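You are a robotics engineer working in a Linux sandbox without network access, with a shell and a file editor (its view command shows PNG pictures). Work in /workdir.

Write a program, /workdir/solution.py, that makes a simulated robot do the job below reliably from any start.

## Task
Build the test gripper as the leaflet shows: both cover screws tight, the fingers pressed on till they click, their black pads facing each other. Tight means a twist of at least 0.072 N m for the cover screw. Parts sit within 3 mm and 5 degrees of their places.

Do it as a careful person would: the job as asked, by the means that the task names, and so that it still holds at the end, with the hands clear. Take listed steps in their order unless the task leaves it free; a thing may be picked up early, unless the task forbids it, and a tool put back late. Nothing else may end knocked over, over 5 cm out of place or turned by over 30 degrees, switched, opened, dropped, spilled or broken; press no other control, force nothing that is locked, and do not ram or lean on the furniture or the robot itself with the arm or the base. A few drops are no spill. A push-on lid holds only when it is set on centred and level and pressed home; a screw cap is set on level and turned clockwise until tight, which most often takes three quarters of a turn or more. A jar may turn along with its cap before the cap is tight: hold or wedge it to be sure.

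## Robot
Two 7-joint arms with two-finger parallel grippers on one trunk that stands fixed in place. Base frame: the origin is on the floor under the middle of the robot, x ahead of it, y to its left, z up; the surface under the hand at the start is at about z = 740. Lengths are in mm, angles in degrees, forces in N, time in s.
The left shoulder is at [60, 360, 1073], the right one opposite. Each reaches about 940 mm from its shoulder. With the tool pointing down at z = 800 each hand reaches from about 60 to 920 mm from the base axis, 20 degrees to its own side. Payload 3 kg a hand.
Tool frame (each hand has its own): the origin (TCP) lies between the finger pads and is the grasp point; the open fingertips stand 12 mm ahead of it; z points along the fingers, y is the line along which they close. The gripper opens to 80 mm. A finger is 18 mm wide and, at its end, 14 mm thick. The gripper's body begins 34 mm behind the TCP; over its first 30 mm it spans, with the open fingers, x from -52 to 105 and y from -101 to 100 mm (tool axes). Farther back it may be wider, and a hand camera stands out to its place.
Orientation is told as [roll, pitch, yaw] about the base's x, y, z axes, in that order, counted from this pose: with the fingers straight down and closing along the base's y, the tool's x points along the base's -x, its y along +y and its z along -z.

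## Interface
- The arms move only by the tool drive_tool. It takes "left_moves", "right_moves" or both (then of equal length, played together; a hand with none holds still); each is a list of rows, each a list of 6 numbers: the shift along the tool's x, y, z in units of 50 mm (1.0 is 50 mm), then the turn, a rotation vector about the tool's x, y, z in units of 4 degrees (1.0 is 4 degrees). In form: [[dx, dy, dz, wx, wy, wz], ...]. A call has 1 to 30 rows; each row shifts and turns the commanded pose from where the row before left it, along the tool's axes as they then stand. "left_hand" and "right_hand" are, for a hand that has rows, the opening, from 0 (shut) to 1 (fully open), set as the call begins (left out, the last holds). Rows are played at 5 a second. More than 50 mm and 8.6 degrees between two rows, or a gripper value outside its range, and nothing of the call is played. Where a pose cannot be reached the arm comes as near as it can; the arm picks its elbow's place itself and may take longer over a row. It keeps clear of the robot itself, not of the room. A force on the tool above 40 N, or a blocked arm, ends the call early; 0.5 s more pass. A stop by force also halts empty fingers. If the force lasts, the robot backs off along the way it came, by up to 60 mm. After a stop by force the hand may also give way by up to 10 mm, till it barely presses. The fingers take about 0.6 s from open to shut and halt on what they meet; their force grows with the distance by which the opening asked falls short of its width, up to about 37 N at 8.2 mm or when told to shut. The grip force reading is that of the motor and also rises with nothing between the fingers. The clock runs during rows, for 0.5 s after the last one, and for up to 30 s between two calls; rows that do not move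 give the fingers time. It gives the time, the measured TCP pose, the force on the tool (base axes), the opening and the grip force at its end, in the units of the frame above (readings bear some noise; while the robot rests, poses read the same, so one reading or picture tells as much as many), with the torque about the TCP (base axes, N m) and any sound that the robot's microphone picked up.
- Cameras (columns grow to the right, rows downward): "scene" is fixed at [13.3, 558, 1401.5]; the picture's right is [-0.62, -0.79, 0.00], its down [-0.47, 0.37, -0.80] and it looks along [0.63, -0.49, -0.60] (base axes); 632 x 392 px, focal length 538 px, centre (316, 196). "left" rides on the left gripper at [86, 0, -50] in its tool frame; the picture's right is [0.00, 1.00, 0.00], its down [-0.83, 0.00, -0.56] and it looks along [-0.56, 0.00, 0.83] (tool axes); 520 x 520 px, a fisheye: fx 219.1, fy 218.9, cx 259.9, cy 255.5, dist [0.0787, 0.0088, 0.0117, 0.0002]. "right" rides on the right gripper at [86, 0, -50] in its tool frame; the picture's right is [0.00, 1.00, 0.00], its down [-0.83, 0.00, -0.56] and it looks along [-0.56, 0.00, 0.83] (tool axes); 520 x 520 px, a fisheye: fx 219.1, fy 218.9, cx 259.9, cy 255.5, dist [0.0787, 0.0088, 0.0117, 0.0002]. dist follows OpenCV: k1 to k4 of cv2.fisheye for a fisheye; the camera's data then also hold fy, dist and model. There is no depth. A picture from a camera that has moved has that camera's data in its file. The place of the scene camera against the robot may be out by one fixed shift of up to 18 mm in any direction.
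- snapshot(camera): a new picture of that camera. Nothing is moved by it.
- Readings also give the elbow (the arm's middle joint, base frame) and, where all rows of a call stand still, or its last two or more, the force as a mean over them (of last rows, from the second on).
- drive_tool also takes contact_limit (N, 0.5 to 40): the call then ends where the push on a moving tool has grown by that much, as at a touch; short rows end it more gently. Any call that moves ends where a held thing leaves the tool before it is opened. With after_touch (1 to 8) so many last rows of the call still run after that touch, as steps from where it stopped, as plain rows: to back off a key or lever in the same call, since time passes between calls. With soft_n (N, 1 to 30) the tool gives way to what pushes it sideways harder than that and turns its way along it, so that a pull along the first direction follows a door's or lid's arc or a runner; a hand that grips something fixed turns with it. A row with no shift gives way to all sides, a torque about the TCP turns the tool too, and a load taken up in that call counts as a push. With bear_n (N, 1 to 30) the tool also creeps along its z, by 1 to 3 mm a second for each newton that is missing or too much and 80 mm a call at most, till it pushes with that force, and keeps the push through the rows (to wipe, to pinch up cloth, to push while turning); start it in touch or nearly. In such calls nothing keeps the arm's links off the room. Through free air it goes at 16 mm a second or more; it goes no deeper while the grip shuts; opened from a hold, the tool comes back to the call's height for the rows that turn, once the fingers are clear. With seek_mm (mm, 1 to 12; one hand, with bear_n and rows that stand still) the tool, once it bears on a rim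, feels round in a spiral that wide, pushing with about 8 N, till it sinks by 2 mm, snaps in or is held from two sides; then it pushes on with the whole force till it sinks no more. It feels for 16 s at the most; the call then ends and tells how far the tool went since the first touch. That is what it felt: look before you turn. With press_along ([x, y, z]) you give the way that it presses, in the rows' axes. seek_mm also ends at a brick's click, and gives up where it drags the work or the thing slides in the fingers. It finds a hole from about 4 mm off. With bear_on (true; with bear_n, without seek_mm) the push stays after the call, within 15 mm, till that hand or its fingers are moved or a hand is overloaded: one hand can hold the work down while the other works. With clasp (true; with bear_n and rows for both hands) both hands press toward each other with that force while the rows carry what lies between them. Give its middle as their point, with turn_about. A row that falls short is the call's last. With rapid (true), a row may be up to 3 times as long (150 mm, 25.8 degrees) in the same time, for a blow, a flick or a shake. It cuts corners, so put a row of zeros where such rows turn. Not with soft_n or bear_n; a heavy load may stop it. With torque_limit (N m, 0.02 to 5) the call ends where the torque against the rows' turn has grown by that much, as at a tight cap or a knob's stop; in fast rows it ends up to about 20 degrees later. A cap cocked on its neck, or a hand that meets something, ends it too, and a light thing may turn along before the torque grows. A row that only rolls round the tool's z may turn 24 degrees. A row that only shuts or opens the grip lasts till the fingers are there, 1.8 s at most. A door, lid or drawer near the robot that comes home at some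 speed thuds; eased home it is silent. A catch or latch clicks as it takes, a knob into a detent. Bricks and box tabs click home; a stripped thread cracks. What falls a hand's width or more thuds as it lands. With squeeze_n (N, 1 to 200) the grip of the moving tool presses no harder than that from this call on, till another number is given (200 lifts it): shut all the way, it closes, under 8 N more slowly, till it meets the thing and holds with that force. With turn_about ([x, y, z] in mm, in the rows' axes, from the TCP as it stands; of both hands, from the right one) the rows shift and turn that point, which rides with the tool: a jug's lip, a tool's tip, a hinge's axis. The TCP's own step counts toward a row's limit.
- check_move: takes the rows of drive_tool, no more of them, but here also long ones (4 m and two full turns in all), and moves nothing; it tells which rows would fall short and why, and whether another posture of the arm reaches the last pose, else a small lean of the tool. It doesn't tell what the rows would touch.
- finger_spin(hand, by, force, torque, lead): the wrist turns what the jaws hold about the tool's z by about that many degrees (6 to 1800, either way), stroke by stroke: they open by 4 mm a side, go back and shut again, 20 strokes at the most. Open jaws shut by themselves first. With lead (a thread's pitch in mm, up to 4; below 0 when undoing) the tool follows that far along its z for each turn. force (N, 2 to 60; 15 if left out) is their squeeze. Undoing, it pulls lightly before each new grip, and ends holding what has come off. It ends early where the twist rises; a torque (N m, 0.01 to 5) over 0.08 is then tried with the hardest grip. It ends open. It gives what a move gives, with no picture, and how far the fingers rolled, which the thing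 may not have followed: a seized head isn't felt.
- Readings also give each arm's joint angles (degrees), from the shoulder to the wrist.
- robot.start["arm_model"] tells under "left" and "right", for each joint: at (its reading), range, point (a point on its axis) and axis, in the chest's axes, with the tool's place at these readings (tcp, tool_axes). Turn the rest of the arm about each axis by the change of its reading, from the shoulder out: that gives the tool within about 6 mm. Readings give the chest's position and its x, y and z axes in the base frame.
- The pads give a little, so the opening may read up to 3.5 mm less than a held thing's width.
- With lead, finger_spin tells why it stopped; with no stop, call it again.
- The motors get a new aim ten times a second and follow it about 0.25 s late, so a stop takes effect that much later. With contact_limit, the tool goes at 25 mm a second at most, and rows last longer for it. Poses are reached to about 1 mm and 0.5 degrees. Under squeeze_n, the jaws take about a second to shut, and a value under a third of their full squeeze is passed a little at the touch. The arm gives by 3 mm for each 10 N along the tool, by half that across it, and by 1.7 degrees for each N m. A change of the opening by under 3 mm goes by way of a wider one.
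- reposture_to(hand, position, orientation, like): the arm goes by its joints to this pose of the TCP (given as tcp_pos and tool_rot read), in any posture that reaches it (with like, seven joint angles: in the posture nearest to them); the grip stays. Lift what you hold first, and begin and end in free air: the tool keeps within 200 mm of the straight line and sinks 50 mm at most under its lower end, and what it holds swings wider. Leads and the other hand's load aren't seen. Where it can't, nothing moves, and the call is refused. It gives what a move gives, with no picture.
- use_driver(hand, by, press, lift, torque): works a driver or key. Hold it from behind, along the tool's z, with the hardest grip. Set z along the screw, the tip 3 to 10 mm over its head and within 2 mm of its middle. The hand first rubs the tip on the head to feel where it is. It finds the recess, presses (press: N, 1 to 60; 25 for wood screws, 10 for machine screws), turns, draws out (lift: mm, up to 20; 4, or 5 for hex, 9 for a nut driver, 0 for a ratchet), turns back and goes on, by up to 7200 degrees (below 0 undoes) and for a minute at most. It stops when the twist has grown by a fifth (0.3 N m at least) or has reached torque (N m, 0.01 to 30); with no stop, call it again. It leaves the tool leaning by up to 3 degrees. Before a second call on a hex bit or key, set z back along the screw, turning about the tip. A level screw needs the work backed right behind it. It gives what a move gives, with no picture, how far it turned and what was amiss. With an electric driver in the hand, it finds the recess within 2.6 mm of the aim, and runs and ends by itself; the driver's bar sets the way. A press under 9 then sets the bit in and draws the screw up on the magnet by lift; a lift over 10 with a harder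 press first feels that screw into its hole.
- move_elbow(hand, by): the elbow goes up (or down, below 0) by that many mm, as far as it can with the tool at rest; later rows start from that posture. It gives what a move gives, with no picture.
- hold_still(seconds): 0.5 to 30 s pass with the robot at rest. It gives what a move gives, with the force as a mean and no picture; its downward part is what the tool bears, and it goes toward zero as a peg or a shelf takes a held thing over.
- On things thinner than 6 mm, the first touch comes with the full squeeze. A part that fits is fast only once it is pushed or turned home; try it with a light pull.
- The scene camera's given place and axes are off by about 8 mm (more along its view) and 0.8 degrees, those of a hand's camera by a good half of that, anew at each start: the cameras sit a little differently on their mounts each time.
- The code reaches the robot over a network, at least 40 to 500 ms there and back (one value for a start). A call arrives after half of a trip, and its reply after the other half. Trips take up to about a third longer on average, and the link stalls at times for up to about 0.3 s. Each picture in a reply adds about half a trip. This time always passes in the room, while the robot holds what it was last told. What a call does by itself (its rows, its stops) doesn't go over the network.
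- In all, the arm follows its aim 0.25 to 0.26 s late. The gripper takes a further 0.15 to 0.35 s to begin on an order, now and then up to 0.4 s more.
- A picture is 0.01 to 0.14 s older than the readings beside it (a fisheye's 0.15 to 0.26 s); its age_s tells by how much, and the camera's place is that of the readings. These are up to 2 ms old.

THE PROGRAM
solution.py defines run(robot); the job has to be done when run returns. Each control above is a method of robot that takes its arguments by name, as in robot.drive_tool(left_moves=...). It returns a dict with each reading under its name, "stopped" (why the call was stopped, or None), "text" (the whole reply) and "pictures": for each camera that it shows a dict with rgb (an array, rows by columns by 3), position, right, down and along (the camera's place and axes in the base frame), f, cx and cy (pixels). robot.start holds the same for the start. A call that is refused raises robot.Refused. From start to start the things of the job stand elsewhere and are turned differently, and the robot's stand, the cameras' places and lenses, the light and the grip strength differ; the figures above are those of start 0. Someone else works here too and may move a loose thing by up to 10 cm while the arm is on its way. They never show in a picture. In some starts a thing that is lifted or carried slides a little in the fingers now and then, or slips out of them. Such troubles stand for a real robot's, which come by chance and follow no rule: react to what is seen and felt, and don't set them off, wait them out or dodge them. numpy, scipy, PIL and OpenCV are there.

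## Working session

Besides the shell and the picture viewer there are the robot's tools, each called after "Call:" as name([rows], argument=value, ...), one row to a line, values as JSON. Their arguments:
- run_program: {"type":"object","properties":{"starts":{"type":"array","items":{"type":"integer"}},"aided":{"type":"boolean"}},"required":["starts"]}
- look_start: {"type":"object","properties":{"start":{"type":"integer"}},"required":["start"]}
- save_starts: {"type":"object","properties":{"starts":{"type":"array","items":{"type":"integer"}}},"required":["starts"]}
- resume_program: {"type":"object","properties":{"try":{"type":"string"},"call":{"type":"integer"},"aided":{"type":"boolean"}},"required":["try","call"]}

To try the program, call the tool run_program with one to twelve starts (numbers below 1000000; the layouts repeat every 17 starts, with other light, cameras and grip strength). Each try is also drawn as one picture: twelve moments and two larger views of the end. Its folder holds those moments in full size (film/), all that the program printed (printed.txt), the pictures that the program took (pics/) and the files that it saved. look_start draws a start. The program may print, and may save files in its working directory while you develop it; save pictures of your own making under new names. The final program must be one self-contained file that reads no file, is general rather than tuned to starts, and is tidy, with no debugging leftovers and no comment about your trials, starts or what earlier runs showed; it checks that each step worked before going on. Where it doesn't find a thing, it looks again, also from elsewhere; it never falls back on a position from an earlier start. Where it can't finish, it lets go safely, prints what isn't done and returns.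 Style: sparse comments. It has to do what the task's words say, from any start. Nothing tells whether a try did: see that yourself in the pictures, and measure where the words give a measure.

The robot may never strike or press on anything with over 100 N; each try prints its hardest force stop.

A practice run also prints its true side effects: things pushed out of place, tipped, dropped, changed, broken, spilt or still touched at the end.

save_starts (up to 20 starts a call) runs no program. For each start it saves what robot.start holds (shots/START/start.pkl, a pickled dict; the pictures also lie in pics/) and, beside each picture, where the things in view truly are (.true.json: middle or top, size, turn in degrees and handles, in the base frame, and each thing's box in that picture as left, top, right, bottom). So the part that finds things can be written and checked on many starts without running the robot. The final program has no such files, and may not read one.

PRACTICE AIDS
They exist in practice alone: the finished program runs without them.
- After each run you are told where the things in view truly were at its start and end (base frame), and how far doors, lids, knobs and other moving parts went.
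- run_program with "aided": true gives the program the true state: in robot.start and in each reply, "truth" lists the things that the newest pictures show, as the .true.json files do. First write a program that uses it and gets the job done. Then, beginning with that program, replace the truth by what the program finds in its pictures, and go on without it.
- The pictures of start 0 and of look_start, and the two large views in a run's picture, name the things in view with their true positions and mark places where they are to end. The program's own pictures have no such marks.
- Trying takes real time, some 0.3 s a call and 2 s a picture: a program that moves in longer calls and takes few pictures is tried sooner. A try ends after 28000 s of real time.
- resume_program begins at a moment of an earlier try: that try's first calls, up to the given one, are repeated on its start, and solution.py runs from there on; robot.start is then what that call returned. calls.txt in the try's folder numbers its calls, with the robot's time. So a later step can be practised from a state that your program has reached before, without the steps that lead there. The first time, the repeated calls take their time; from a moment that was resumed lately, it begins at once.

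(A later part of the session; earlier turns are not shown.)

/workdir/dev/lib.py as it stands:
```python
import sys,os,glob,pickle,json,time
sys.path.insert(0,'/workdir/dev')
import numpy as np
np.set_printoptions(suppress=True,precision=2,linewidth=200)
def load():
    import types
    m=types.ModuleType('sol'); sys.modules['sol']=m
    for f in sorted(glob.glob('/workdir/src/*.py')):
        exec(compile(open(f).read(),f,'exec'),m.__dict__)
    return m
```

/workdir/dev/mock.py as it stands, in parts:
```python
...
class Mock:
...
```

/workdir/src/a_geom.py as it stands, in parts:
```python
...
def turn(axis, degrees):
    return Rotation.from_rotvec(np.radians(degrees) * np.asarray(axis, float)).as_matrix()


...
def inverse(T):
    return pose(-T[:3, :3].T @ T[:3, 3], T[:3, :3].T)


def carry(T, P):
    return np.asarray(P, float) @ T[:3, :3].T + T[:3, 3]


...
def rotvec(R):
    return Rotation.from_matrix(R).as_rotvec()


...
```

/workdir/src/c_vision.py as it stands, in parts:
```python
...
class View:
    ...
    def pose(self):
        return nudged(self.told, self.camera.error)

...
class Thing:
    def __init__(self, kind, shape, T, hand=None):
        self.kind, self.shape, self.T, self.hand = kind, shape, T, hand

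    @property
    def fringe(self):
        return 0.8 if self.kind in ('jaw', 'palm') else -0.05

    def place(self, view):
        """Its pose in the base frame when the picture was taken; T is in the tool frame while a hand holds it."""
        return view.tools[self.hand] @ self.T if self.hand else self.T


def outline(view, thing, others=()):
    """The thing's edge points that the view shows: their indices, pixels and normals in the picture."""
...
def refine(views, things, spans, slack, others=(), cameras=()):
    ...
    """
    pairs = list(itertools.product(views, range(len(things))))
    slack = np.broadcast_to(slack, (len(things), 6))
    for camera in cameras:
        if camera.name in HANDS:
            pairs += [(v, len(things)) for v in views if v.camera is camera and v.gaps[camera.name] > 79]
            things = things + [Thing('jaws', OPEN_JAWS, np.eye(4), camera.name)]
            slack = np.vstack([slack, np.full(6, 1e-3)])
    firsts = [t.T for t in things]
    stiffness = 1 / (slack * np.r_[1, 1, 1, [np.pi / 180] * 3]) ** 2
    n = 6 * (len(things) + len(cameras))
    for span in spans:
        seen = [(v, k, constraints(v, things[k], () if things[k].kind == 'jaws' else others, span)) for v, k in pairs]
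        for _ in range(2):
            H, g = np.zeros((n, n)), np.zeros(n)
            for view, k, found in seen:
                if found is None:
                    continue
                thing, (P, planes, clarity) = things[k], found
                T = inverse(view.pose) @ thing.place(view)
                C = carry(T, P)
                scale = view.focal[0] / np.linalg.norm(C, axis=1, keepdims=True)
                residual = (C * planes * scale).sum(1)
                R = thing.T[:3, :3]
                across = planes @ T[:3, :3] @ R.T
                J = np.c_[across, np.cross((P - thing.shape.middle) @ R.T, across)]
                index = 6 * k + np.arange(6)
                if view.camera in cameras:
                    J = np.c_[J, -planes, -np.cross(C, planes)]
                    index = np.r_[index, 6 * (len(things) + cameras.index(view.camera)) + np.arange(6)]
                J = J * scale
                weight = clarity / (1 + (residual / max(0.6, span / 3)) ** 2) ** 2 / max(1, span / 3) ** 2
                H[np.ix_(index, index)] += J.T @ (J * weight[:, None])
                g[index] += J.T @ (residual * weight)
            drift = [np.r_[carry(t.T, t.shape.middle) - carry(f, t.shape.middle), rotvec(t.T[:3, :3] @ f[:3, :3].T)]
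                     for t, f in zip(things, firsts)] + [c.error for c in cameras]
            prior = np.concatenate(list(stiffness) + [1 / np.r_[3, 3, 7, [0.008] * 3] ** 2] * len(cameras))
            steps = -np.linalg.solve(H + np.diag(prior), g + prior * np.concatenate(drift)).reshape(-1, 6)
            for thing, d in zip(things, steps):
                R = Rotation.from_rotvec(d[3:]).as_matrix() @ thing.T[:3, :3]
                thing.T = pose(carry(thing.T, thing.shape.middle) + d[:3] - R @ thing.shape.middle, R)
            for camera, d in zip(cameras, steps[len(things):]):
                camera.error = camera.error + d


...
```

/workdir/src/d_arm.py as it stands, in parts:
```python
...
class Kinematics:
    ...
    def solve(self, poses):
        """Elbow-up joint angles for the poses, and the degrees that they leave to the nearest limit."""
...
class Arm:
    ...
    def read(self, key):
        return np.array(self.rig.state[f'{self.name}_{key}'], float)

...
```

```bash
cd /workdir && for r in 009 015 016 017 018 019 020; do echo "== $r"; cat runs/${r}_start3/solution.py | head -60; done
```

```text
== 009
import sys; sys.path.insert(0,'/workdir/dev')
from ex import *
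def run(robot):
    robot=Counted(robot,199)
    rig,T=restore('/workdir/runs/008_start3/rack1_done.pkl',robot); L,R=rig.arms['left'],rig.arms['right']; O=[]
    get=lambda k:[t for t in T if t.kind==k]
    body=get('body')[0]; V=[]
    for yaw,el in ((-60,60),(0,75),(90,45)):
        go(R,rig.watching('right',body.T[:3,3],140,yaw,el)); V.append(rig.look('right'))
    print(rig.cameras['right'].error*[1,1,1,57,57,57])
    racks=[Thing('rack',RACK,body.T@pose(R=turn(Z,a))@pose([-33,0,-12])) for a in (0,180)]
    refine(V,[body],[4,3,2,2],[3]*6,others=racks,cameras=[rig.cameras['right']]); print(ps(body.T),rig.cameras['right'].error*[1,1,1,57,57,57])
    refine(V,racks,[6,4,3,2,2],[3,3,.3,.3,.3,2],others=racks+[body]); print([ps(inverse(body.T)@r.T) for r in racks])
    over(R,pose([560,-130,770],DOWN),860,gap=0); R.shift([0,0,-12],step=1,contact_limit=3); say(R,'tip on board')
    R.shift([0,0,20]); R.wait(1,gap=80)
    G=racks[0].T@pose([0,0,30],tool_axes(0)); over(R,shifted(G,[0,0,15]),860,gap=26); R.move(G,step=4); R.wait(3,gap=0); say(R,'rack held')
    R.move(R.aim@pose([35+(inverse(body.T)@racks[0].T)[0,3],0,0]),step=1,rest=1); say(R,'slid'); R.wait(1,gap=26); R.shift([0,0,40]); R.wait(1,gap=80)
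    c=get('cover')[0]; measure(R,c,[0,90],V=O,d=140); print(truth(rig,'rack'))
    h=grab(R,c,c.T@pose([0,0,11],tool_axes(180)),70); inhand(R,h,O)
    G=body.T@pose([0,0,7])@inverse(h.T)
    over(R,shifted(G,[0,0,22]),860); inhand(R,h,O); G=body.T@pose([0,0,7])@inverse(h.T); R.move(G,step=4,contact_limit=4); R.settle(G); say(R,'over dowels'); inhand(R,h,O)
    print('cover at',ps(inverse(body.T)@R.pose@h.T))
    keep('cover',(rig,T,h),robot.n)
    R.shift([0,0,-10],step=1,contact_limit=5); say(R,'down'); print('cover at',ps(inverse(body.T)@R.pose@h.T)); O.append((rig.look('right'),h))
    R.wait(1,gap=68); R.shift([0,0,50]); R.wait(1,gap=80); c.T=body.T; O.append((rig.look('right'),c)); print(truth(rig,'cover'),truth(rig,'rack'))
    keep('cover_done',(rig,T),robot.n)
    s=[t for t in get('screw') if t.T[1,3]<-50][0]; measure(R,s,[0,90],V=O,el=50,d=125)
    h=grab(R,s,pose(s.T[:3,3]+[0,0,24.5],tool_axes(90)),24); inhand(R,h,O,(1,.3,1,3,3,.1))
    tip=h.T[:3,3]; Rt=tool_axes(90); G=pose(carry(body.T,[57,0,8])-Rt@tip,Rt)
    over(R,shifted(G,[0,0,8]),860); R.move(G,step=3); R.settle(G); inhand(R,h,O,(1,.3,1,3,3,.1))
    keep('screw',(rig,T,h),robot.n)
    R.shift([0,0,-16],step=1,contact_limit=3); say(R,'down'); print('screw at',ps(inverse(body.T)@R.pose@h.T)); O.append((rig.look('right'),h)); print(truth(rig,'screw'))
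    keep('screw_in',(rig,T,h),robot.n)
    overlay(O,'o.png',5,300)
== 015
import sys; sys.path.insert(0,'/workdir/dev')
from ex import *
def run(robot):
    robot=Counted(robot,557)
    rig,T,cover,g,home=restore('/workdir/runs/014_start3/taken.pkl',robot); L,R=rig.arms['left'],rig.arms['right']; O=[]
    go(L,pose([520,250,1030],tool_axes(-90)),gap=80)
    d=Thing('driver',DRIVER,pose([458,-367,757.5],turn(X,-87)))
    vs=[]
    for yaw in (0,90):
        over(R,rig.watching('right',carry(d.T,[0,0,130]),150,yaw,65)); vs.append(rig.look('right'))
    refine(vs,[d],[8,6,4,3,2,2],[5]*6,others=jaws('right',80)); print(d.T,match(vs,d,jaws('right',80)),truth(rig,'screw')); O+=[(v,Thing('d',DRIVER,d.T)) for v in vs]
    ax=d.T[:3,2]; Rt=np.stack([-ax,unit(np.cross(Z,ax)),np.cross(-ax,unit(np.cross(Z,ax)))],1)
    if Rt[2,2]>0: Rt=Rt*[1,-1,-1]
    G=pose(carry(d.T,[0,0,140]),Rt); home=G
    h=grab(R,d,G,55); inhand(R,h,O,(3,1,2,2,3,2))
    R.shift([0,0,100]); say(R,'up'); H=pose([520,-40,960],tool_axes(90,unit(Z-Y))); go(R,H); inhand(R,h,O,(3,1,2,2,3,2))
    if R.gap<20: return
    def taking(depth):
        D=R.pose@h.T; z=-D[:3,2]; x=unit(np.cross(np.cross(z,R.pose[:3,2]),z)); return pose(carry(D,[0,0,depth]),np.stack([x,np.cross(z,x),z],1))
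    go(L,taking(260)); print(odd(rig.state),L.pose[:3,3],taking(260)[:3,3])
    vs=[rig.look('left'),rig.look('right')]; J=jaws('right',R.gap)+jaws('left',L.gap); b=h.T.copy(); refine(vs,[h],[4,3,2,2],[3]*6,others=J); print(h.T-b,match(vs,h,J)); O+=[(v,Thing('d',DRIVER,h.T,'right')) for v in vs]
    keep('offered',(rig,T,cover,h,home),robot.n)
    L.move(taking(174),step=10,gap=50,contact_limit=6); say(L,'in'); L.settle(taking(174)); say(R,'right')
    L.wait(2,gap=0,squeeze_n=200); say(L,'shut'); say(R,'right')
    g=Thing('driver',DRIVER,inverse(L.pose)@R.pose@h.T,'left')
    R.wait(1,gap=60); R.move(R.aim@pose([0,0,-70])); R.wait(1,gap=80); print(g.T); inhand(L,g,O,(2,1,2,2,3,.1)); print(g.T)
    go(R,pose([480,-250,1000],tool_axes(90)))
    go(L,pose([520,60,1030],tool_axes(-90))); inhand(L,g,O,(2,1,2,2,3,.1)); print(g.T)
    keep('taken',(rig,T,cover,g,home),robot.n)
    overlay(O,'o.png',4,450,pad=10)
== 016
import sys; sys.path.insert(0,'/workdir/dev')
from ex import *
def run(robot):
    robot=Counted(robot,557)
    rig,T,cover,g,home=restore('/workdir/runs/014_start3/taken.pkl',robot); L,R=rig.arms['left'],rig.arms['right']; O=[]
    rig.call('hold_still',seconds=.5); say(L,'left'); say(R,'right')
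    if L.gap<20: return
    g.T=pose([0,0,174],turn(X,180))
    v=rig.look('left'); J=jaws('left',L.gap)
    refine([v],[g],[8,6,4,3,2,2],(2,1,4,2,4,.1),others=J); print(g.T,match([v],g,J),[t for t in rig.state['truth'] if 'driver' in t['name']]); O.append((v,Thing('d',DRIVER,g.T,'left')))
    def above(x,dz):
        Rt=tool_axes(-90); Rt=swing(Rt@g.T[:3,2],Z)@Rt
        return pose(carry(cover.T,[x,0,dz])-Rt@g.T[:3,3],Rt)
    go(R,rig.watching('right',carry(cover.T,[-57,0,30]),200,60,40))
    L.move(above(-57,40)); L.move(above(-57,22),step=5); L.settle(above(-57,22))
    vs=[rig.look('left'),rig.look('right')]; refine(vs[:1],[g],[3,2,2],(2,1,4,2,4,.1),others=J); print('own',g.T[:3,3]);  refine(vs,[g],[4,3,2,2],(2,1,4,2,4,.1),others=J); print('both',g.T); O+=[(v,Thing('d',DRIVER,g.T,'left')) for v in vs]
    refine(vs,[cover],[4,3,2,2],[3,3,.05,.05,.05,3],others=J+[g]); print(ps(cover.T))
    L.settle(above(-57,21)); say(L,'over'); keep('over',(rig,T,cover,g,home),robot.n)
    for k in range(3):
        t=rig.state['clock']; rig.call('use_driver',hand='left',by=3600,press=10,lift=4,torque=0.15); say(L,'driven'); print(rig.state['clock']-t,L.read('tool_rot')); L.aim=L.pose
        vs=[rig.look('left'),rig.look('right')]; print(truth(rig,'screw'),truth(rig,'body')); refine(vs,[g],[8,6,4,3,2,2],(2,1,4,2,4,.1),others=J); print('both',g.T[:3,3]); O+=[(v,Thing('d',DRIVER,g.T,'left')) for v in vs]
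        keep('driven%d'%k,(rig,T,cover,g,home),robot.n); break
    overlay(O,'o.png',3,600,pad=30)
== 017
import sys; sys.path.insert(0,'/workdir/dev')
from ex import *
def run(robot):
    robot=Counted(robot,557)
    rig,T,cover,g,home=restore('/workdir/runs/014_start3/taken.pkl',robot); L,R=rig.arms['left'],rig.arms['right']; O=[]
    rig.call('hold_still',seconds=.5); say(L,'left'); say(R,'right')
    if L.gap<20: return
    g.T=pose([8,1,171],turn(Y,2.5)@turn(X,180)); J=jaws('left',L.gap)+jaws('right',80)
    def above(x,dz,yaw=-90):
        Rt=tool_axes(yaw)
        return pose(carry(cover.T,[x,0,dz])-Rt@g.T[:3,3],Rt)
    go(R,rig.watching('right',carry(cover.T,[0,0,40]),370,80,25))
    vs=[]
    for yaw in (0,-90):
        go(L,above(-57,50,yaw)); vs+=[rig.look('right')]
    vs+=[rig.look('left')]
    refine(vs,[g],[8,6,4,3,2,2],(4,2,4,3,4,.1),others=J); print('both',g.T); O+=[(v,Thing('d',DRIVER,g.T,'left')) for v in vs]
    L.move(above(-57,21),step=5); L.settle(above(-57,21)); say(L,'over'); keep('over',(rig,T,cover,g,home),robot.n)
    for k in range(3):
        t=rig.state['clock']; rig.call('use_driver',hand='left',by=3600,press=10,lift=4,torque=0.15); say(L,'driven'); print(rig.state['clock']-t,L.read('tool_rot')); L.aim=L.pose
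        vs=[rig.look('left'),rig.look('right')]; print(truth(rig,'screw'),truth(rig,'body')); refine(vs,[g],[8,6,4,3,2,2],(2,1,4,2,4,.1),others=J); print('both',g.T[:3,3]); O+=[(v,Thing('d',DRIVER,g.T,'left')) for v in vs]
        keep('driven%d'%k,(rig,T,cover,g,home),robot.n); break
    overlay(O,'o.png',3,600,pad=30)
== 018
import sys; sys.path.insert(0,'/workdir/dev')
from ex import *
def run(robot):
    robot=Counted(robot,557)
    rig,T,cover,g,home=restore('/workdir/runs/014_start3/taken.pkl',robot); L,R=rig.arms['left'],rig.arms['right']; O=[]
    rig.call('hold_still',seconds=.5); say(L,'left'); say(R,'right')
    if L.gap<20: return
    g.T=pose([10,1,171],turn(Y,3.3)@turn(X,180)); J=jaws('left',L.gap)+jaws('right',80)
    def above(x,dz,yaw=-90):
        Rt=tool_axes(yaw); Rt=swing(Rt@g.T[:3,2],Z)@Rt
        return pose(carry(cover.T,[x,0,dz])-Rt@g.T[:3,3],Rt)
    go(R,rig.watching('right',carry(cover.T,[0,0,40]),400,80,25))
    def tip(x):
        vs=[]; L.aim=L.pose; L.shift([0,0,15])
        for yaw in (0,-90):
            go(L,above(x,45,yaw)); vs+=[rig.look('right')]
        refine(vs,[g],[8,6,4,3,2,2],(4,2,4,3,4,.1),others=J); print('tip',g.T[:3,3],truth(rig,'screw'),truth(rig,'body'))
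    for tq in (.1,.15,.15,.2,.3,.5,1):
        tip(57); L.move(above(57,16),step=5); L.settle(above(57,16))
        t=rig.state['clock']; rig.call('use_driver',hand='left',by=720,press=8,lift=4,torque=tq); say(L,'driven %s'%tq); print(rig.state['clock']-t,L.read('tool_rot'),robot.n)
    tip(57)
== 019
import sys; sys.path.insert(0,'/workdir/dev')
from ex import *
def run(robot):
    robot=Counted(robot,468)
    rig,T,cover=restore('/workdir/runs/012_start3/s44.pkl',robot); L,R=rig.arms['left'],rig.arms['right']; O=[]
    R.shift([0,0,80]); R.wait(1,gap=80)
    racks=[Thing('rack',RACK,cover.T@pose(R=turn(Z,a))@pose([-35,0,-12])) for a in (180,0)]
    vs=[]
    for yaw in (90,0):
        go(R,rig.watching('right',carry(cover.T,[0,0,10]),150,yaw,60)); vs.append(rig.look('right'))
    body=Thing('body',BODY,cover.T); J=jaws('right',80)
    refine(vs,[cover],[4,3,2,2],[3,3,.05,.05,.05,3],others=J+racks); refine(vs,racks,[4,3,2,2],[3,3,.1,.1,.1,1],others=J+[cover,body]); print([ps(inverse(cover.T)@r.T) for r in racks]); O+=[(vs[1],r) for r in racks]
    F=sorted([t for t in T if t.kind=='finger'],key=lambda t:t.T[1,3])
    for a,f,r in zip((R,L),F,racks):
        y=heading(f.T[:3,0]); measure(a,f,[y+60,y],V=O,el=50,d=160)
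        h=grab(a,f,f.T@pose([1,0,37],tool_axes(0)),40,z=900); inhand(a,h,O)
        G=lambda z:r.T@pose([0,0,z])@inverse(h.T)
        over(a,G(45),900); inhand(a,h,O); a.move(G(37),step=3); a.settle(G(37)); keep('finger',(rig,T,cover,racks,h),robot.n)
        a.shift([0,0,-25],step=1.5,contact_limit=4); say(a,'touch'); print(ps(inverse(cover.T)@a.pose@h.T))
        for k in range(14):
            ok=a.shift([0,0,-1],rest=2); say(a,'press'); print('   ',ps(inverse(cover.T)@a.pose@h.T))
            if a.force[2]>28 or not ok: break
        a.shift([0,0,a.force[2]*.3],rest=2); say(a,'eased'); inhand(a,h,O,(1,.5,4,1,3,1)); print('   ',ps(inverse(cover.T)@a.pose@h.T),truth(rig,'finger'))
        a.shift([0,0,4],step=.5,contact_limit=3); say(a,'pull'); a.wait(2); say(a,'pull')
        a.wait(1,gap=40); a.shift([0,0,60]); a.wait(1,gap=80); O.append((rig.look(a.name),Thing('f',FINGER,r.T@pose([0,0,18])))); print(truth(rig,'finger'),truth(rig,'rack'))
        go(a,pose([450,350*np.sign(a.model.shoulder[1]),1000],a.aim[:3,:3]))
    overlay(O,'o.png',5,360,pad=10)
== 020
import sys; sys.path.insert(0,'/workdir/dev')
from ex import *
def run(robot):
    robot=Counted(robot,561)
    rig,T,cover,racks,h=restore('/workdir/runs/019_start3/finger.pkl',robot); a=L=rig.arms['left']; O=[]; r=racks[1]
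    a.shift([0,0,-17],step=2,rest=1); say(a,'on')
    for k in range(14):
        ok=a.shift([0,0,-1.2],rest=2); say(a,'press'); print('   ',ps(inverse(cover.T)@a.pose@h.T))
        if a.force[2]>30 or not ok: break
    a.shift([0,0,a.force[2]*.3],rest=2); say(a,'eased'); inhand(a,h,O,(1,.5,4,1,3,1)); print('   ',ps(inverse(cover.T)@a.pose@h.T),truth(rig,'finger'))
    for k in range(4): a.shift([0,0,.7],rest=2); say(a,'pull')
    a.wait(1,gap=40); a.shift([0,0,60]); a.wait(1,gap=80); print(truth(rig,'finger'),truth(rig,'rack'))
    fs=[Thing('f',FINGER,r.T@pose([0,0,19])) for r in racks]; vs=[]
    for yaw,el in ((-90,45),(-30,40),(0,40)):
        go(a,rig.watching('left',carry(cover.T,[0,0,25]),210,yaw,el)); vs.append(rig.look('left'))
    refine(vs,[cover],[4,3,2,2],[3,3,.05,.05,.05,3],others=fs)
    refine(vs,fs,[4,3,2,2],[3]*6,others=fs+[cover]); print([ps(inverse(cover.T)@f.T) for f in fs],truth(rig,'finger')); O+=[(v,f) for f in fs for v in vs]
    # press on the top of the other finger with shut jaws
    P=pose(carry(fs[0].T,[5.5,0,66+12+4]),tool_axes(-5)); over(a,P,930,gap=0); a.settle(P); a.shift([0,0,-8],step=1,contact_limit=3); say(a,'top')
    for k in range(10):
        ok=a.shift([0,0,-1.2],rest=2); say(a,'press')
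        if a.force[2]>30 or not ok: break
    a.shift([0,0,50]); a.wait(1,gap=80); go(a,rig.watching('left',carry(cover.T,[0,0,25]),210,0,40)); v=rig.look('left'); O+=[(v,f) for f in fs]; print(truth(rig,'finger'))
    overlay(O,'o.png',5,360,pad=10)
```

```bash
cd /workdir && for r in 009 014 015 016 017 018 019 020; do echo "== $r"; cut -c1-330 runs/${r}_start3/printed.txt | tail -22; done
```

```text
== 009
grabbed [ 627.1 -303.4  769.5] F [0.5 0.2 0. ] T [0.02 0.02 0.01] gap 53.8 22.7 ['stops so far: 1, the hardest at 40 N']
lifted [ 626.7 -302.4  819.8] F [-0.8  0.3 -0.1] T [0.01 0.02 0.  ] gap 53.8 22.9 ['stops so far: 1, the hardest at 40 N']
inhand moved [-0.07  0.01 -0.2 ] [ 0.42 -0.02 -0.06] match 0.84
inhand moved [ 0.07  0.   -0.03] [ 0.04 -0.02  0.  ] match 0.82
over dowels [560.9   0.5 814.8] F [ 0.4  0.2 -1. ] T [ 0.02  0.   -0.01] gap 53.8 23.6 ['stops so far: 1, the hardest at 40 N']
inhand moved [ 0.01 -0.03 -0.03] [-0.08 -0.01  0.  ] match 0.76
cover at [0.14 0.24 7.32] yaw 0.3 tilt 0.1
CHECKPOINT cover call 258
down [560.5   0.2 808.6] F [-1.  -0.7  0.5] T [-0.04 -0.03 -0.04] gap 53.8 23.3 ['stops so far: 1, the hardest at 40 N', "stopped in row 9 (right hand): the force on the tool changed by as much as was asked; the commanded pose now lies on the row's line, as far along as the tool got"]
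cover at [ 0.32 -0.18  1.52] yaw 0.3 tilt 0.0
[([560.0, 0.0, 799.0], -90.0, 0), ([384.0, -16.0, 759.0], 46.0, 0), ([413.0, -87.0, 759.0], -17.0, 0)] [([560.0, 16.0, 801.0], -90.0, 0), ([560.0, -15.0, 801.0], 90.0, 0)]
CHECKPOINT cover_done call 266
measured screw [413.09 -86.98 750.05] yaw -17.3 tilt 0.0 match 0.56
grabbed [412.9 -87.2 774.5] F [ 0.3 -0.4  0.4] T [ 0.02  0.03 -0.02] gap 8.3 22.8 ['stops so far: 1, the hardest at 40 N']
lifted [412.  -88.8 823.8] F [ 0.3 -0.2 -0.2] T [-0.01  0.02 -0.01] gap 8.3 23.1 ['stops so far: 1, the hardest at 40 N']
inhand moved [-0.3  -0.08 -0.42] [ 1.92 -0.57 -0.  ] match 0.71
inhand moved [-0.15  0.1  -0.46] [-1.44 -2.14  0.  ] match 0.67
CHECKPOINT screw call 300
down [560.  -57.7 817.3] F [-0.1 -0.3 -0.1] T [-0.01  0.02 -0.01] gap 8.3 22.7 ['stops so far: 1, the hardest at 40 N', "stopped in row 12 (right hand): the force on the tool changed by as much as was asked; the commanded pose now lies on the row's line, as far along as the tool got"]
screw at [57.07 -0.4  -2.67] yaw 72.9 tilt 2.7
[([384.0, -16.0, 759.0], 46.0, 0), ([560.0, -57.0, 802.0], -17.0, 0), ([457.0, -274.0, 765.0], -90.0, 0)]
CHECKPOINT screw_in call 303
== 014
 [-0.   -0.    0.   -1.55]
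 [ 0.    0.    0.    0.  ]] 0.21653967834685037
CHECKPOINT offered call 542
in [520.5 -20.1 981.2] F [ 0.   0.5 -0.5] T [0. 0. 0.] gap 50.1 0.1 ['stops so far: 2, the hardest at 46 N']
right [519.5 -38.5 958.1] F [-0.2 -0.8 -1. ] T [ 0.02 -0.01  0.03] gap 0.0 16.0 ['stops so far: 2, the hardest at 46 N']
shut [519.9 -18.7 983.4] F [ 0.8 -0.6 -0.7] T [0.01 0.   0.  ] gap 0.0 15.9 ['stops so far: 2, the hardest at 46 N']
right [519.5 -38.5 958.1] F [ 1.  -0.3 -0.4] T [0.01 0.02 0.  ] gap 0.0 16.8 ['stops so far: 2, the hardest at 46 N']
[[ -0.01   1.    -0.     0.59]
 [  1.     0.01   0.    -0.03]
 [  0.    -0.    -1.   174.09]
 [  0.     0.     0.     1.  ]]
inhand moved [0.13 0.02 0.2 ] [-0.27 -0.07 -0.  ] match 0.05
[[ -0.01   1.    -0.     0.58]
 [  1.     0.01  -0.     0.47]
 [ -0.    -0.    -1.   174.29]
 [  0.     0.     0.     1.  ]]
inhand moved [-0.27 -0.2  -0.43] [-0.95 -0.37  0.  ] match 0.26
[[ -0.01   1.     0.01  -0.34]
 [  1.     0.01  -0.02   1.96]
 [ -0.02   0.01  -1.   173.84]
 [  0.     0.     0.     1.  ]]
CHECKPOINT taken call 557
== 015
[[   1.      0.     -0.01  458.97]
 [   0.01    0.03    1.   -367.01]
 [   0.     -1.      0.03  758.82]
 [   0.      0.      0.      1.  ]] 0.010612378106355673 [([564.0, 51.0, 802.0], -10.0, 0), ([553.0, -63.0, 797.0], -37.0, 0), ([504.0, 238.0, 758.0], -82.0, 3)]
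grabbed [ 457.6 -227.4  763.7] F [0.5 0.3 0.4] T [-0.01 -0.01 -0.03] gap 0.1 16.9 ['stops so far: 2, the hardest at 46 N']
lifted [ 458.1 -227.8  815.2] F [ 0.3  0.3 -0.3] T [ 0.01  0.02 -0.01] gap 0.1 17.0 ['stops so far: 2, the hardest at 46 N']
inhand moved [0.3  0.08 0.13] [-0.02 -0.62  0.29] match 0.07
up [ 457.2 -227.6  913.8] F [ 0.4 -0.5 -0.5] T [ 0.   -0.04 -0.01] gap 0.1 16.5 ['stops so far: 2, the hardest at 46 N']
inhand moved [-0.56  0.07  0.23] [-0.05 -0.28 -0.17] match 0.28
== 016
left [ 520.3   60.4 1029.7] F [ 0.3 -0.3  0. ] T [-0.01  0.02  0.01] gap 33.3 22.5 ['stops so far: 2, the hardest at 46 N']
right [ 481.1 -252.5 1000.4] F [-0.4  0.3 -0.2] T [0.01 0.   0.  ] gap 79.8 0.0 ['stops so far: 2, the hardest at 46 N']
[[  1.     0.    -0.01   4.98]
 [ -0.    -1.    -0.01   0.5 ]
 [ -0.01   0.01  -1.   172.12]
 [  0.     0.     0.     1.  ]] 0.5420074497212896 [{'name': 'kit screwdriver', 'centre': [521.0, 61.0, 960.0], 'size': [204.0, 34.0, 31.0], 'yaw': -65.0, 'tilt': 89, 'foot_top_z': [857.0, 1062.0], 'handles': [[520.0, 63.0, 1016.0]]}]
fail ['right hand out of reach, approached as far as the arm can: row 6 (row 6: the arm would meet the other arm; short by 4.0 mm and 1.0 degrees)', 'stops so far: 2, the hardest at 46 N']
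own [  6.02   1.82 171.11]
both [[  1.     0.    -0.04   9.54]
 [ -0.    -1.    -0.01   1.83]
 [ -0.04   0.01  -1.   170.  ]
 [  0.     0.     0.     1.  ]]
[557.95  -5.87 796.11] yaw -94.9 tilt 0.6
over [ 527.    59.8 1025.6] F [-0.6  1.8 -0.6] T [-0.16 -0.03 -0.08] gap 33.3 22.9 ['left hand out of reach, approached as far as the arm can: row 1 (row 1: the arm would meet the other arm; short by 3.0 mm and 0.0 degrees)', 'stops so far: 2, the hardest at 46 N']
CHECKPOINT over call 577
driven [528.   65.1 997.7] F [-0.8  0.7 -0.8] T [ 0.   -0.01  0.03] gap 33.3 23.0 ['the left forearm leant on something, up to 23 N', 'stops so far: 2, the hardest at 46 N', 'turned: 0.0', 'stopped: the wrist has no room to roll']
10.600000000000023 [ -0.1  -1.1 -89.8]
[([564.0, 51.0, 802.0], -10.0, 0), ([553.0, -63.0, 797.0], -37.0, 0), ([529.0, 67.0, 923.0], -64.0, 89)] [([558.0, -6.0, 776.0], -95.0, 0)]
both [ 11.03   1.51 170.27]
CHECKPOINT driven0 call 582
== 017
left [ 520.3   60.4 1029.7] F [ 0.3 -0.3  0. ] T [-0.01  0.02  0.01] gap 33.3 22.5 ['stops so far: 2, the hardest at 46 N']
right [ 481.1 -252.5 1000.4] F [-0.4  0.3 -0.2] T [0.01 0.   0.  ] gap 79.8 0.0 ['stops so far: 2, the hardest at 46 N']
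both [[  1.     0.    -0.06  10.44]
 [ -0.    -1.    -0.01   1.49]
 [ -0.06   0.01  -1.   171.  ]
 [  0.     0.     0.     1.  ]]
over [561.6  40.2 987.4] F [ 1.   0.  -1.4] T [-0.03  0.02 -0.03] gap 33.3 22.9 ['stops so far: 2, the hardest at 46 N']
CHECKPOINT over call 571
driven [561.4  52.6 983.4] F [ 0.1 -0.5  0.1] T [0.   0.03 0.03] gap 33.2 22.9 ['stops so far: 2, the hardest at 46 N', 'turned: 649.0']
56.39999999999998 [ -0.4  -4.5 167.5]
[([564.0, 51.0, 800.0], 82.0, 0), ([553.0, -63.0, 797.0], -37.0, 0), ([560.0, 53.0, 914.0], 173.0, 87)] [([558.0, -6.0, 776.0], -95.0, 0)]
both [ 15.97   1.78 170.03]
CHECKPOINT driven0 call 576
== 018
tip [  9.42   1.39 171.18] [([564.0, 51.0, 802.0], -10.0, 0), ([553.0, -65.0, 942.0], -77.0, 86)] [([558.0, -6.0, 776.0], -95.0, 0)]
driven 0.1 [553.6 -53.5 975.4] F [-0.2 -0.4 -0.3] T [ 0.08 -0.02 -0.01] gap 32.3 23.2 ['stops so far: 2, the hardest at 46 N', 'turned: 5.0', 'stopped: the twist has grown']
20.199999999999932 [   2.    -5.3 -144.9] 572
tip [ 10.24   1.31 170.95] [([564.0, 51.0, 802.0], -10.0, 0), ([553.0, -64.0, 943.0], -88.0, 86)] [([558.0, -6.0, 776.0], -95.0, 0)]
driven 0.15 [554.4 -54.9 975.4] F [0.5 0.3 0. ] T [-0.03  0.02  0.03] gap 32.3 22.5 ['stops so far: 2, the hardest at 46 N', 'turned: 0.0', 'stopped: the twist has grown']
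15.599999999999909 [   1.7   -5.3 -155.8] 582
tip [ 11.38   1.43 170.63] [([564.0, 51.0, 802.0], -10.0, 0), ([552.0, -63.0, 941.0], -94.0, 86)] [([558.0, -6.0, 776.0], -95.0, 0)]
driven 0.15 [553.6 -55.5 975.3] F [-0.5  0.1 -0.8] T [-0.02  0.02 -0.03] gap 31.6 23.0 ['stops so far: 2, the hardest at 46 N', 'turned: 0.0', 'stopped: the twist has grown']
14.399999999999977 [   2.    -5.1 -159. ] 594
tip [ 11.84   0.56 170.93] [([564.0, 51.0, 802.0], -10.0, 0), ([552.0, -65.0, 942.0], -96.0, 86)] [([558.0, -6.0, 776.0], -95.0, 0)]
driven 0.2 [555.4 -55.7 975.6] F [-1.2  0.4  1.1] T [0.02 0.05 0.05] gap 31.6 23.0 ['stops so far: 2, the hardest at 46 N', 'turned: 0.0', 'stopped: the twist has grown']
14.699999999999932 [   2.1   -5.1 -168.2] 605
tip [ 11.74   0.16 170.79] [([564.0, 51.0, 802.0], -10.0, 0), ([552.0, -65.0, 942.0], -97.0, 86)] [([558.0, -6.0, 776.0], -95.0, 0)]
driven 0.3 [554.3 -56.3 975.5] F [-0.3  1.2  0.3] T [ 0.    0.03 -0.04] gap 31.6 23.1 ['stops so far: 2, the hardest at 46 N', 'turned: 4.0', 'stopped: the twist has grown']
13.899999999999977 [   2.2   -4.3 -177.9] 619
tip [ 11.41  -0.46 170.7 ] [([564.0, 51.0, 802.0], -10.0, 0), ([552.0, -65.0, 942.0], -95.0, 86)] [([558.0, -6.0, 776.0], -95.0, 0)]
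driven 0.5 [555.  -54.7 975.3] F [-1.3  0.4  0.6] T [-0.04  0.06  0.04] gap 31.6 23.0 ['stops so far: 2, the hardest at 46 N', 'turned: 4.0', 'stopped: the twist has grown']
10.899999999999977 [  0.   -6.7 -98.7] 633
tip [ 12.22  -0.48 170.68] [([564.0, 51.0, 802.0], -10.0, 0), ([553.0, -66.0, 942.0], -96.0, 87)] [([558.0, -6.0, 776.0], -95.0, 0)]
driven 1 [548.2 -54.9 975. ] F [-1.3 -0.5  0.8] T [-0.02  0.1  -0.01] gap 32.1 22.9 ['stops so far: 2, the hardest at 46 N', 'turned: 42.0', 'stopped: the bit has left its recess']
15.299999999999955 [   1.4   -5.4 -147.9] 647
tip [ 11.32  -1.91 170.51] [([592.0, 45.0, 802.0], -29.0, 0), ([553.0, -66.0, 942.0], -99.0, 86)] [([569.0, -7.0, 776.0], -115.0, 0)]
== 019
press [561.8  29.6 847.2] F [ 0.  -0.1  0.7] T [0.05 0.01 0.  ] gap 22.0 22.6 ['stops so far: 1, the hardest at 40 N']
    [-35.05   0.17  14.17] yaw 0.1 tilt 0.1
press [561.7  29.6 845.8] F [-0.5 -0.7  0.4] T [ 0.03 -0.02 -0.01] gap 22.0 23.6 ['stops so far: 1, the hardest at 40 N']
    [-35.05   0.08  12.77] yaw 0.1 tilt 0.1
press [561.9  29.5 844.7] F [0.  0.3 0.9] T [-0.04  0.02 -0.03] gap 22.0 23.0 ['stops so far: 1, the hardest at 40 N']
    [-34.97   0.3   11.67] yaw 0.1 tilt 0.1
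press [561.9  29.5 844.7] F [ 0.   0.3 -1.2] T [-0.03  0.02 -0.02] gap 22.0 23.1 ['stops so far: 1, the hardest at 40 N']
    [-34.97   0.3   11.67] yaw 0.1 tilt 0.1
press [561.6  29.4 843.3] F [ 0.   0.1 -0.7] T [-0.02 -0.03 -0.01] gap 22.0 22.8 ['stops so far: 1, the hardest at 40 N']
    [-34.85   0.02  10.27] yaw 0.1 tilt 0.1
press [561.6  29.5 842.2] F [ 0.4 -0.7  0. ] T [ 0.01  0.01 -0.01] gap 22.0 23.2 ['stops so far: 1, the hardest at 40 N']
    [-34.95   0.03   9.17] yaw 0.1 tilt 0.1
press [561.5  29.5 841.2] F [-0.2  0.6 -0.5] T [-0.03  0.03  0.01] gap 22.0 23.3 ['stops so far: 1, the hardest at 40 N']
    [-34.95  -0.06   8.17] yaw 0.1 tilt 0.1
press [561.8  29.4 840.4] F [0.  0.5 1.9] T [0.01 0.   0.02] gap 22.0 22.8 ['stops so far: 1, the hardest at 40 N']
    [-34.88   0.25   7.37] yaw 0.1 tilt 0.1
eased [561.   28.9 840.4] F [ 1.2 -0.3  1.1] T [ 0.   -0.01 -0.04] gap 22.0 22.9 ['stops so far: 1, the hardest at 40 N']
inhand moved [ 0.29  0.05 -0.43] [ 0.43 -1.53 -0.01] match 0.66
    [-33.72  -0.63   7.77] yaw 0.1 tilt 1.5 [([555.0, -37.0, 837.0], 84.0, 0), ([561.0, 29.0, 837.0], -95.0, 1)]
pull [561.6  29.7 844.4] F [-0.4  0.  -0.7] T [ 0.01  0.03 -0.01] gap 22.0 22.8 ['stops so far: 1, the hardest at 40 N']
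pull [561.5  29.7 844.1] F [-0.4  0.6  0.5] T [ 0.04  0.02 -0.01] gap 22.0 23.0 ['stops so far: 1, the hardest at 40 N']
[([555.0, -37.0, 837.0], 84.0, 0), ([561.0, 29.0, 837.0], -95.0, 0)] [([557.0, -19.0, 801.0], 85.0, 0)]
== 020
    [-33.5    0.97   2.87] yaw -0.1 tilt 0.5
eased [562.   28.  835.9] F [-0.2 -0.5 10.3] T [ 0.02 -0.05 -0.03] gap 22.1 22.9 ['stops so far: 1, the hardest at 40 N']
inhand moved [ 1.28 -0.01 -0.3 ] [0.04 0.24 0.13] match 0.54
    [-34.8    0.85   3.17] yaw -0.2 tilt 0.5 [([556.0, -37.0, 837.0], 85.0, 0), ([562.0, 28.0, 836.0], -95.0, 0)]
pull [562.   28.  835.9] F [-0.3  0.4 10.6] T [ 0.   -0.06 -0.01] gap 22.1 23.2 ['stops so far: 1, the hardest at 40 N']
pull [562.1  28.  835.9] F [-0.8  0.6  8.6] T [ 0.02 -0.03 -0.02] gap 22.1 22.9 ['stops so far: 1, the hardest at 40 N']
pull [562.   28.7 835.9] F [-1.3 -0.6  6.2] T [-0.07 -0.06 -0.05] gap 22.1 23.4 ['stops so far: 1, the hardest at 40 N']
pull [561.8  29.  836. ] F [-0.6 -1.4  4.7] T [-0.06 -0.05 -0.03] gap 22.1 22.8 ['stops so far: 1, the hardest at 40 N']
[([562.0, 29.0, 836.0], -95.0, 0)] [([557.0, -19.0, 801.0], 85.0, 0)]
['[33.42  0.57  8.03] yaw -179.4 tilt 0.5', '[-36.71   0.67   7.19] yaw -0.1 tilt 0.6'] [([556.0, -37.0, 837.0], 85.0, 0), ([562.0, 29.0, 836.0], -95.0, 0)]
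top [554.6 -32.4 881.9] F [ 0.1 -0.7  0.7] T [-0.01  0.    0.01] gap 0.2 18.4 ['heard: snap', 'stops so far: 1, the hardest at 40 N', "stopped in row 7 (left hand): the force on the tool changed by as much as was asked; the commanded pose now lies on the row's line, as far along as the tool got"]
press [554.5 -32.5 881.2] F [0.4 0.  0.6] T [ 0.03  0.02 -0.03] gap 0.2 18.1 ['stops so far: 1, the hardest at 40 N']
press [554.6 -32.7 881.2] F [-1.3  0.9  4. ] T [0.01 0.06 0.01] gap 0.2 18.1 ['stops so far: 1, the hardest at 40 N']
press [555.1 -33.7 881.1] F [-1.4  0.9  6.7] T [0.01 0.09 0.04] gap 0.2 18.0 ['stops so far: 1, the hardest at 40 N']
press [555.1 -33.7 881.1] F [-1.2  1.6  5.5] T [ 0.05  0.06 -0.01] gap 0.2 17.7 ['stops so far: 1, the hardest at 40 N']
press [555.1 -33.2 881. ] F [-1.7  0.6  9.5] T [ 0.04  0.08 -0.02] gap 0.2 18.1 ['stops so far: 1, the hardest at 40 N']
press [555.3 -33.8 881. ] F [-3.7  2.7 12.4] T [0.06 0.16 0.01] gap 0.2 17.6 ['stops so far: 1, the hardest at 40 N']
press [555.3 -33.6 881. ] F [-3.4  1.9 13.3] T [0.08 0.14 0.04] gap 0.2 18.5 ['stops so far: 1, the hardest at 40 N']
press [555.3 -33.7 881. ] F [-4.5  2.  18.2] T [0.05 0.18 0.02] gap 0.2 18.1 ['stops so far: 1, the hardest at 40 N']
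press [555.3 -33.9 881. ] F [-5.2  1.4 20. ] T [0.04 0.18 0.01] gap 0.2 17.5 ['stops so far: 1, the hardest at 40 N']
press [555.3 -33.7 881. ] F [-3.2  0.8 20.5] T [0.04 0.21 0.  ] gap 0.2 17.6 ['stops so far: 1, the hardest at 40 N']
[([556.0, -37.0, 836.0], 85.0, 0), ([562.0, 29.0, 836.0], -95.0, 0)]
```

```bash
cd /workdir && python3 - <<'E'
import re
def sub(path, old, new, n=1):
    s=open(path).read(); assert old in s,(path,old); open(path,'w').write(s.replace(old,new) if n==0 else s.replace(old,new,n))
V='src/c_vision.py'
sub(V,"""        self.kind, self.shape, self.T, self.hand = kind, shape, T, hand

""","""        self.kind, self.shape, self.T, self.hand = kind, shape, T, hand

    @property
    def middle(self):
        return carry(self.T, self.shape.middle)

    @property
    def pivot(self):
        \"\"\"The point about which it is likeliest to have turned: its middle, or the pads while it is held.\"\"\"
        return inverse(self.T)[:3, 3] if self.hand else self.shape.middle

""")
sub(V,"    firsts = [t.T for t in things]\n","    firsts, pivots = [t.T for t in things], [t.pivot for t in things]\n")
sub(V,"np.cross((P - thing.shape.middle) @ R.T, across)","np.cross((P - pivots[k]) @ R.T, across)")
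sub(V,"""np.r_[carry(t.T, t.shape.middle) - carry(f, t.shape.middle), rotvec(t.T[:3, :3] @ f[:3, :3].T)]
                     for t, f in zip(things, firsts)]""","""np.r_[carry(t.T, p) - carry(f, p), rotvec(t.T[:3, :3] @ f[:3, :3].T)]
                     for t, f, p in zip(things, firsts, pivots)]""")
sub(V,"for thing, d in zip(things, steps):","for thing, pivot, d in zip(things, pivots, steps):")
sub(V,"pose(carry(thing.T, thing.shape.middle) + d[:3] - R @ thing.shape.middle, R)","pose(carry(thing.T, pivot) + d[:3] - R @ pivot, R)")
E
python3 - <<'E'
import sys; sys.path.insert(0,'/workdir/dev')
from tools import *
from mock import Mock
rig=Rig(Mock(3)); L,R=rig.arms['left'],rig.arms['right']
print(np.degrees(R.model.limits).T)
def seg(P,Q):
    A=np.vstack([np.linspace(a,b,12) for a,b in zip(P,P[1:])]); B=np.vstack([np.linspace(a,b,12) for a,b in zip(Q,Q[1:])])
    return np.linalg.norm(A[:,None]-B,axis=2).min()
for x,y in ((450,-60),(520,-60),(520,-140),(450,-140),(580,-100)):
  for a in (-90,-110,-130,-150):
    D=pose((x,y,840),turn(Z,a))
    S=D@pose((0,0,140),turn(Y,90)@turn(Z,180)@DOWN); E=D@pose((0,0,174),DOWN)
    q,s,p=R.model.solve([S,S@pose((0,0,-80))]); q2,s2,p2=L.model.solve([E,E@pose((0,0,-70))])
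    print(x,y,a,'x',S[:3,0].round(1),'z',S[:3,2].round(1),np.degrees(q[0]).round(),s.round(),s2.round(),'Lx',E[:3,0].round(1),round(seg(p[0],p2[0])))
E
```

```text
[[-164.  -99. -164.    6. -164.  -33. -209.]
 [ 164.   99.  164.  174.  164.  179.  119.]]
450 -60 -90 x [-0. -0. -1.] z [-0.  1. -0.] [  13.    9.    2.  146.  103.   84. -156.] [28. 25.] [56. 62.] Lx [-0.  1.  0.] 167
450 -60 -110 x [-0. -0. -1.] z [ 0.3  0.9 -0. ] [  16.    2.    5.  156.  129.   75. -163.] [18. 10.] [56. 62.] Lx [0.3 0.9 0. ] 167
450 -60 -130 x [-0. -0. -1.] z [ 0.6  0.8 -0. ] [-38.  47.  51. 170. -33. -33. -42.] [-99. -99.] [56. 62.] Lx [0.6 0.8 0. ] 273
450 -60 -150 x [-0. -0. -1.] z [ 0.9  0.5 -0. ] [ 87.  25. -31. 174.  26. -33.  19.] [-99. -99.] [56. 62.] Lx [0.9 0.5 0. ] 304
520 -60 -90 x [-0. -0. -1.] z [-0.  1. -0.] [  10.   17.    2.  134.  101.   83. -152.] [40. 38.] [68. 73.] Lx [-0.  1.  0.] 167
520 -60 -110 x [-0. -0. -1.] z [ 0.3  0.9 -0. ] [  12.   10.    6.  144.  125.   74. -159.] [30. 22.] [68. 73.] Lx [0.3 0.9 0. ] 167
520 -60 -130 x [-0. -0. -1.] z [ 0.6  0.8 -0. ] [-47.  78.  66. 153. -29. -33. -65.] [-99. -99.] [68. 73.] Lx [0.6 0.8 0. ] 197
520 -60 -150 x [-0. -0. -1.] z [ 0.9  0.5 -0. ] [ 53.  22. -14. 168.  10. -33.   7.] [-99. -99.] [68. 73.] Lx [0.9 0.5 0. ] 315
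520 -140 -90 x [-0. -0. -1.] z [-0.  1. -0.] [   0.   15.    2.  136.   91.   89. -152.] [38. 39.] [64. 58.] Lx [-0.  1.  0.] 167
520 -140 -110 x [-0. -0. -1.] z [ 0.3  0.9 -0. ] [   3.    8.    3.  148.  114.   79. -158.] [26. 21.] [64. 58.] Lx [0.3 0.9 0. ] 167
520 -140 -130 x [-0. -0. -1.] z [ 0.6  0.8 -0. ] [-70.  97.  71. 159. -20. -33. -89.] [-99.   8.] [64. 58.] Lx [0.6 0.8 0. ] 163
520 -140 -150 x [-0. -0. -1.] z [ 0.9  0.5 -0. ] [ -5.  20.  20. 174. -15. -33. -10.] [-99. -99.] [64. 58.] Lx [0.9 0.5 0. ] 313
450 -140 -90 x [-0. -0. -1.] z [-0.  1. -0.] [   1.    7.    1.  149.   92.   89. -156.] [25. 26.] [71. 70.] Lx [-0.  1.  0.] 167
450 -140 -110 x [-0. -0. -1.] z [ 0.3  0.9 -0. ] [   5.   -1.    2.  160.  115.   81. -161.] [14. 10.] [71. 70.] Lx [0.3 0.9 0. ] 167
450 -140 -130 x [-0. -0. -1.] z [ 0.6  0.8 -0. ] [-76.  99.  67. 171. -18. -33. -99.] [-99. -99.] [71. 70.] Lx [0.6 0.8 0. ] 161
450 -140 -150 x [-0. -0. -1.] z [ 0.9  0.5 -0. ] [ 25.  18.   2. 174.  -2. -33.  -2.] [-99. -99.] [71. 70.] Lx [0.9 0.5 0. ] 269
580 -100 -90 x [-0. -0. -1.] z [-0.  1. -0.] [   4.   23.    2.  124.   95.   86. -147.] [50. 49.] [60. 53.] Lx [-0.  1.  0.] 167
580 -100 -110 x [-0. -0. -1.] z [ 0.3  0.9 -0. ] [   6.   15.    5.  136.  117.   75. -155.] [38. 32.] [60. 53.] Lx [0.3 0.9 0. ] 167
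580 -100 -130 x [-0. -0. -1.] z [ 0.6  0.8 -0. ] [-56.  89.  71. 145. -29. -33. -72.] [-99.  20.] [60. 53.] Lx [0.6 0.8 0. ] 168
580 -100 -150 x [-0. -0. -1.] z [ 0.9  0.5 -0. ] [  7.  27.  15. 160.  -9. -33.  -7.] [-99. -99.] [60. 53.] Lx [0.9 0.5 0. ] 305
```

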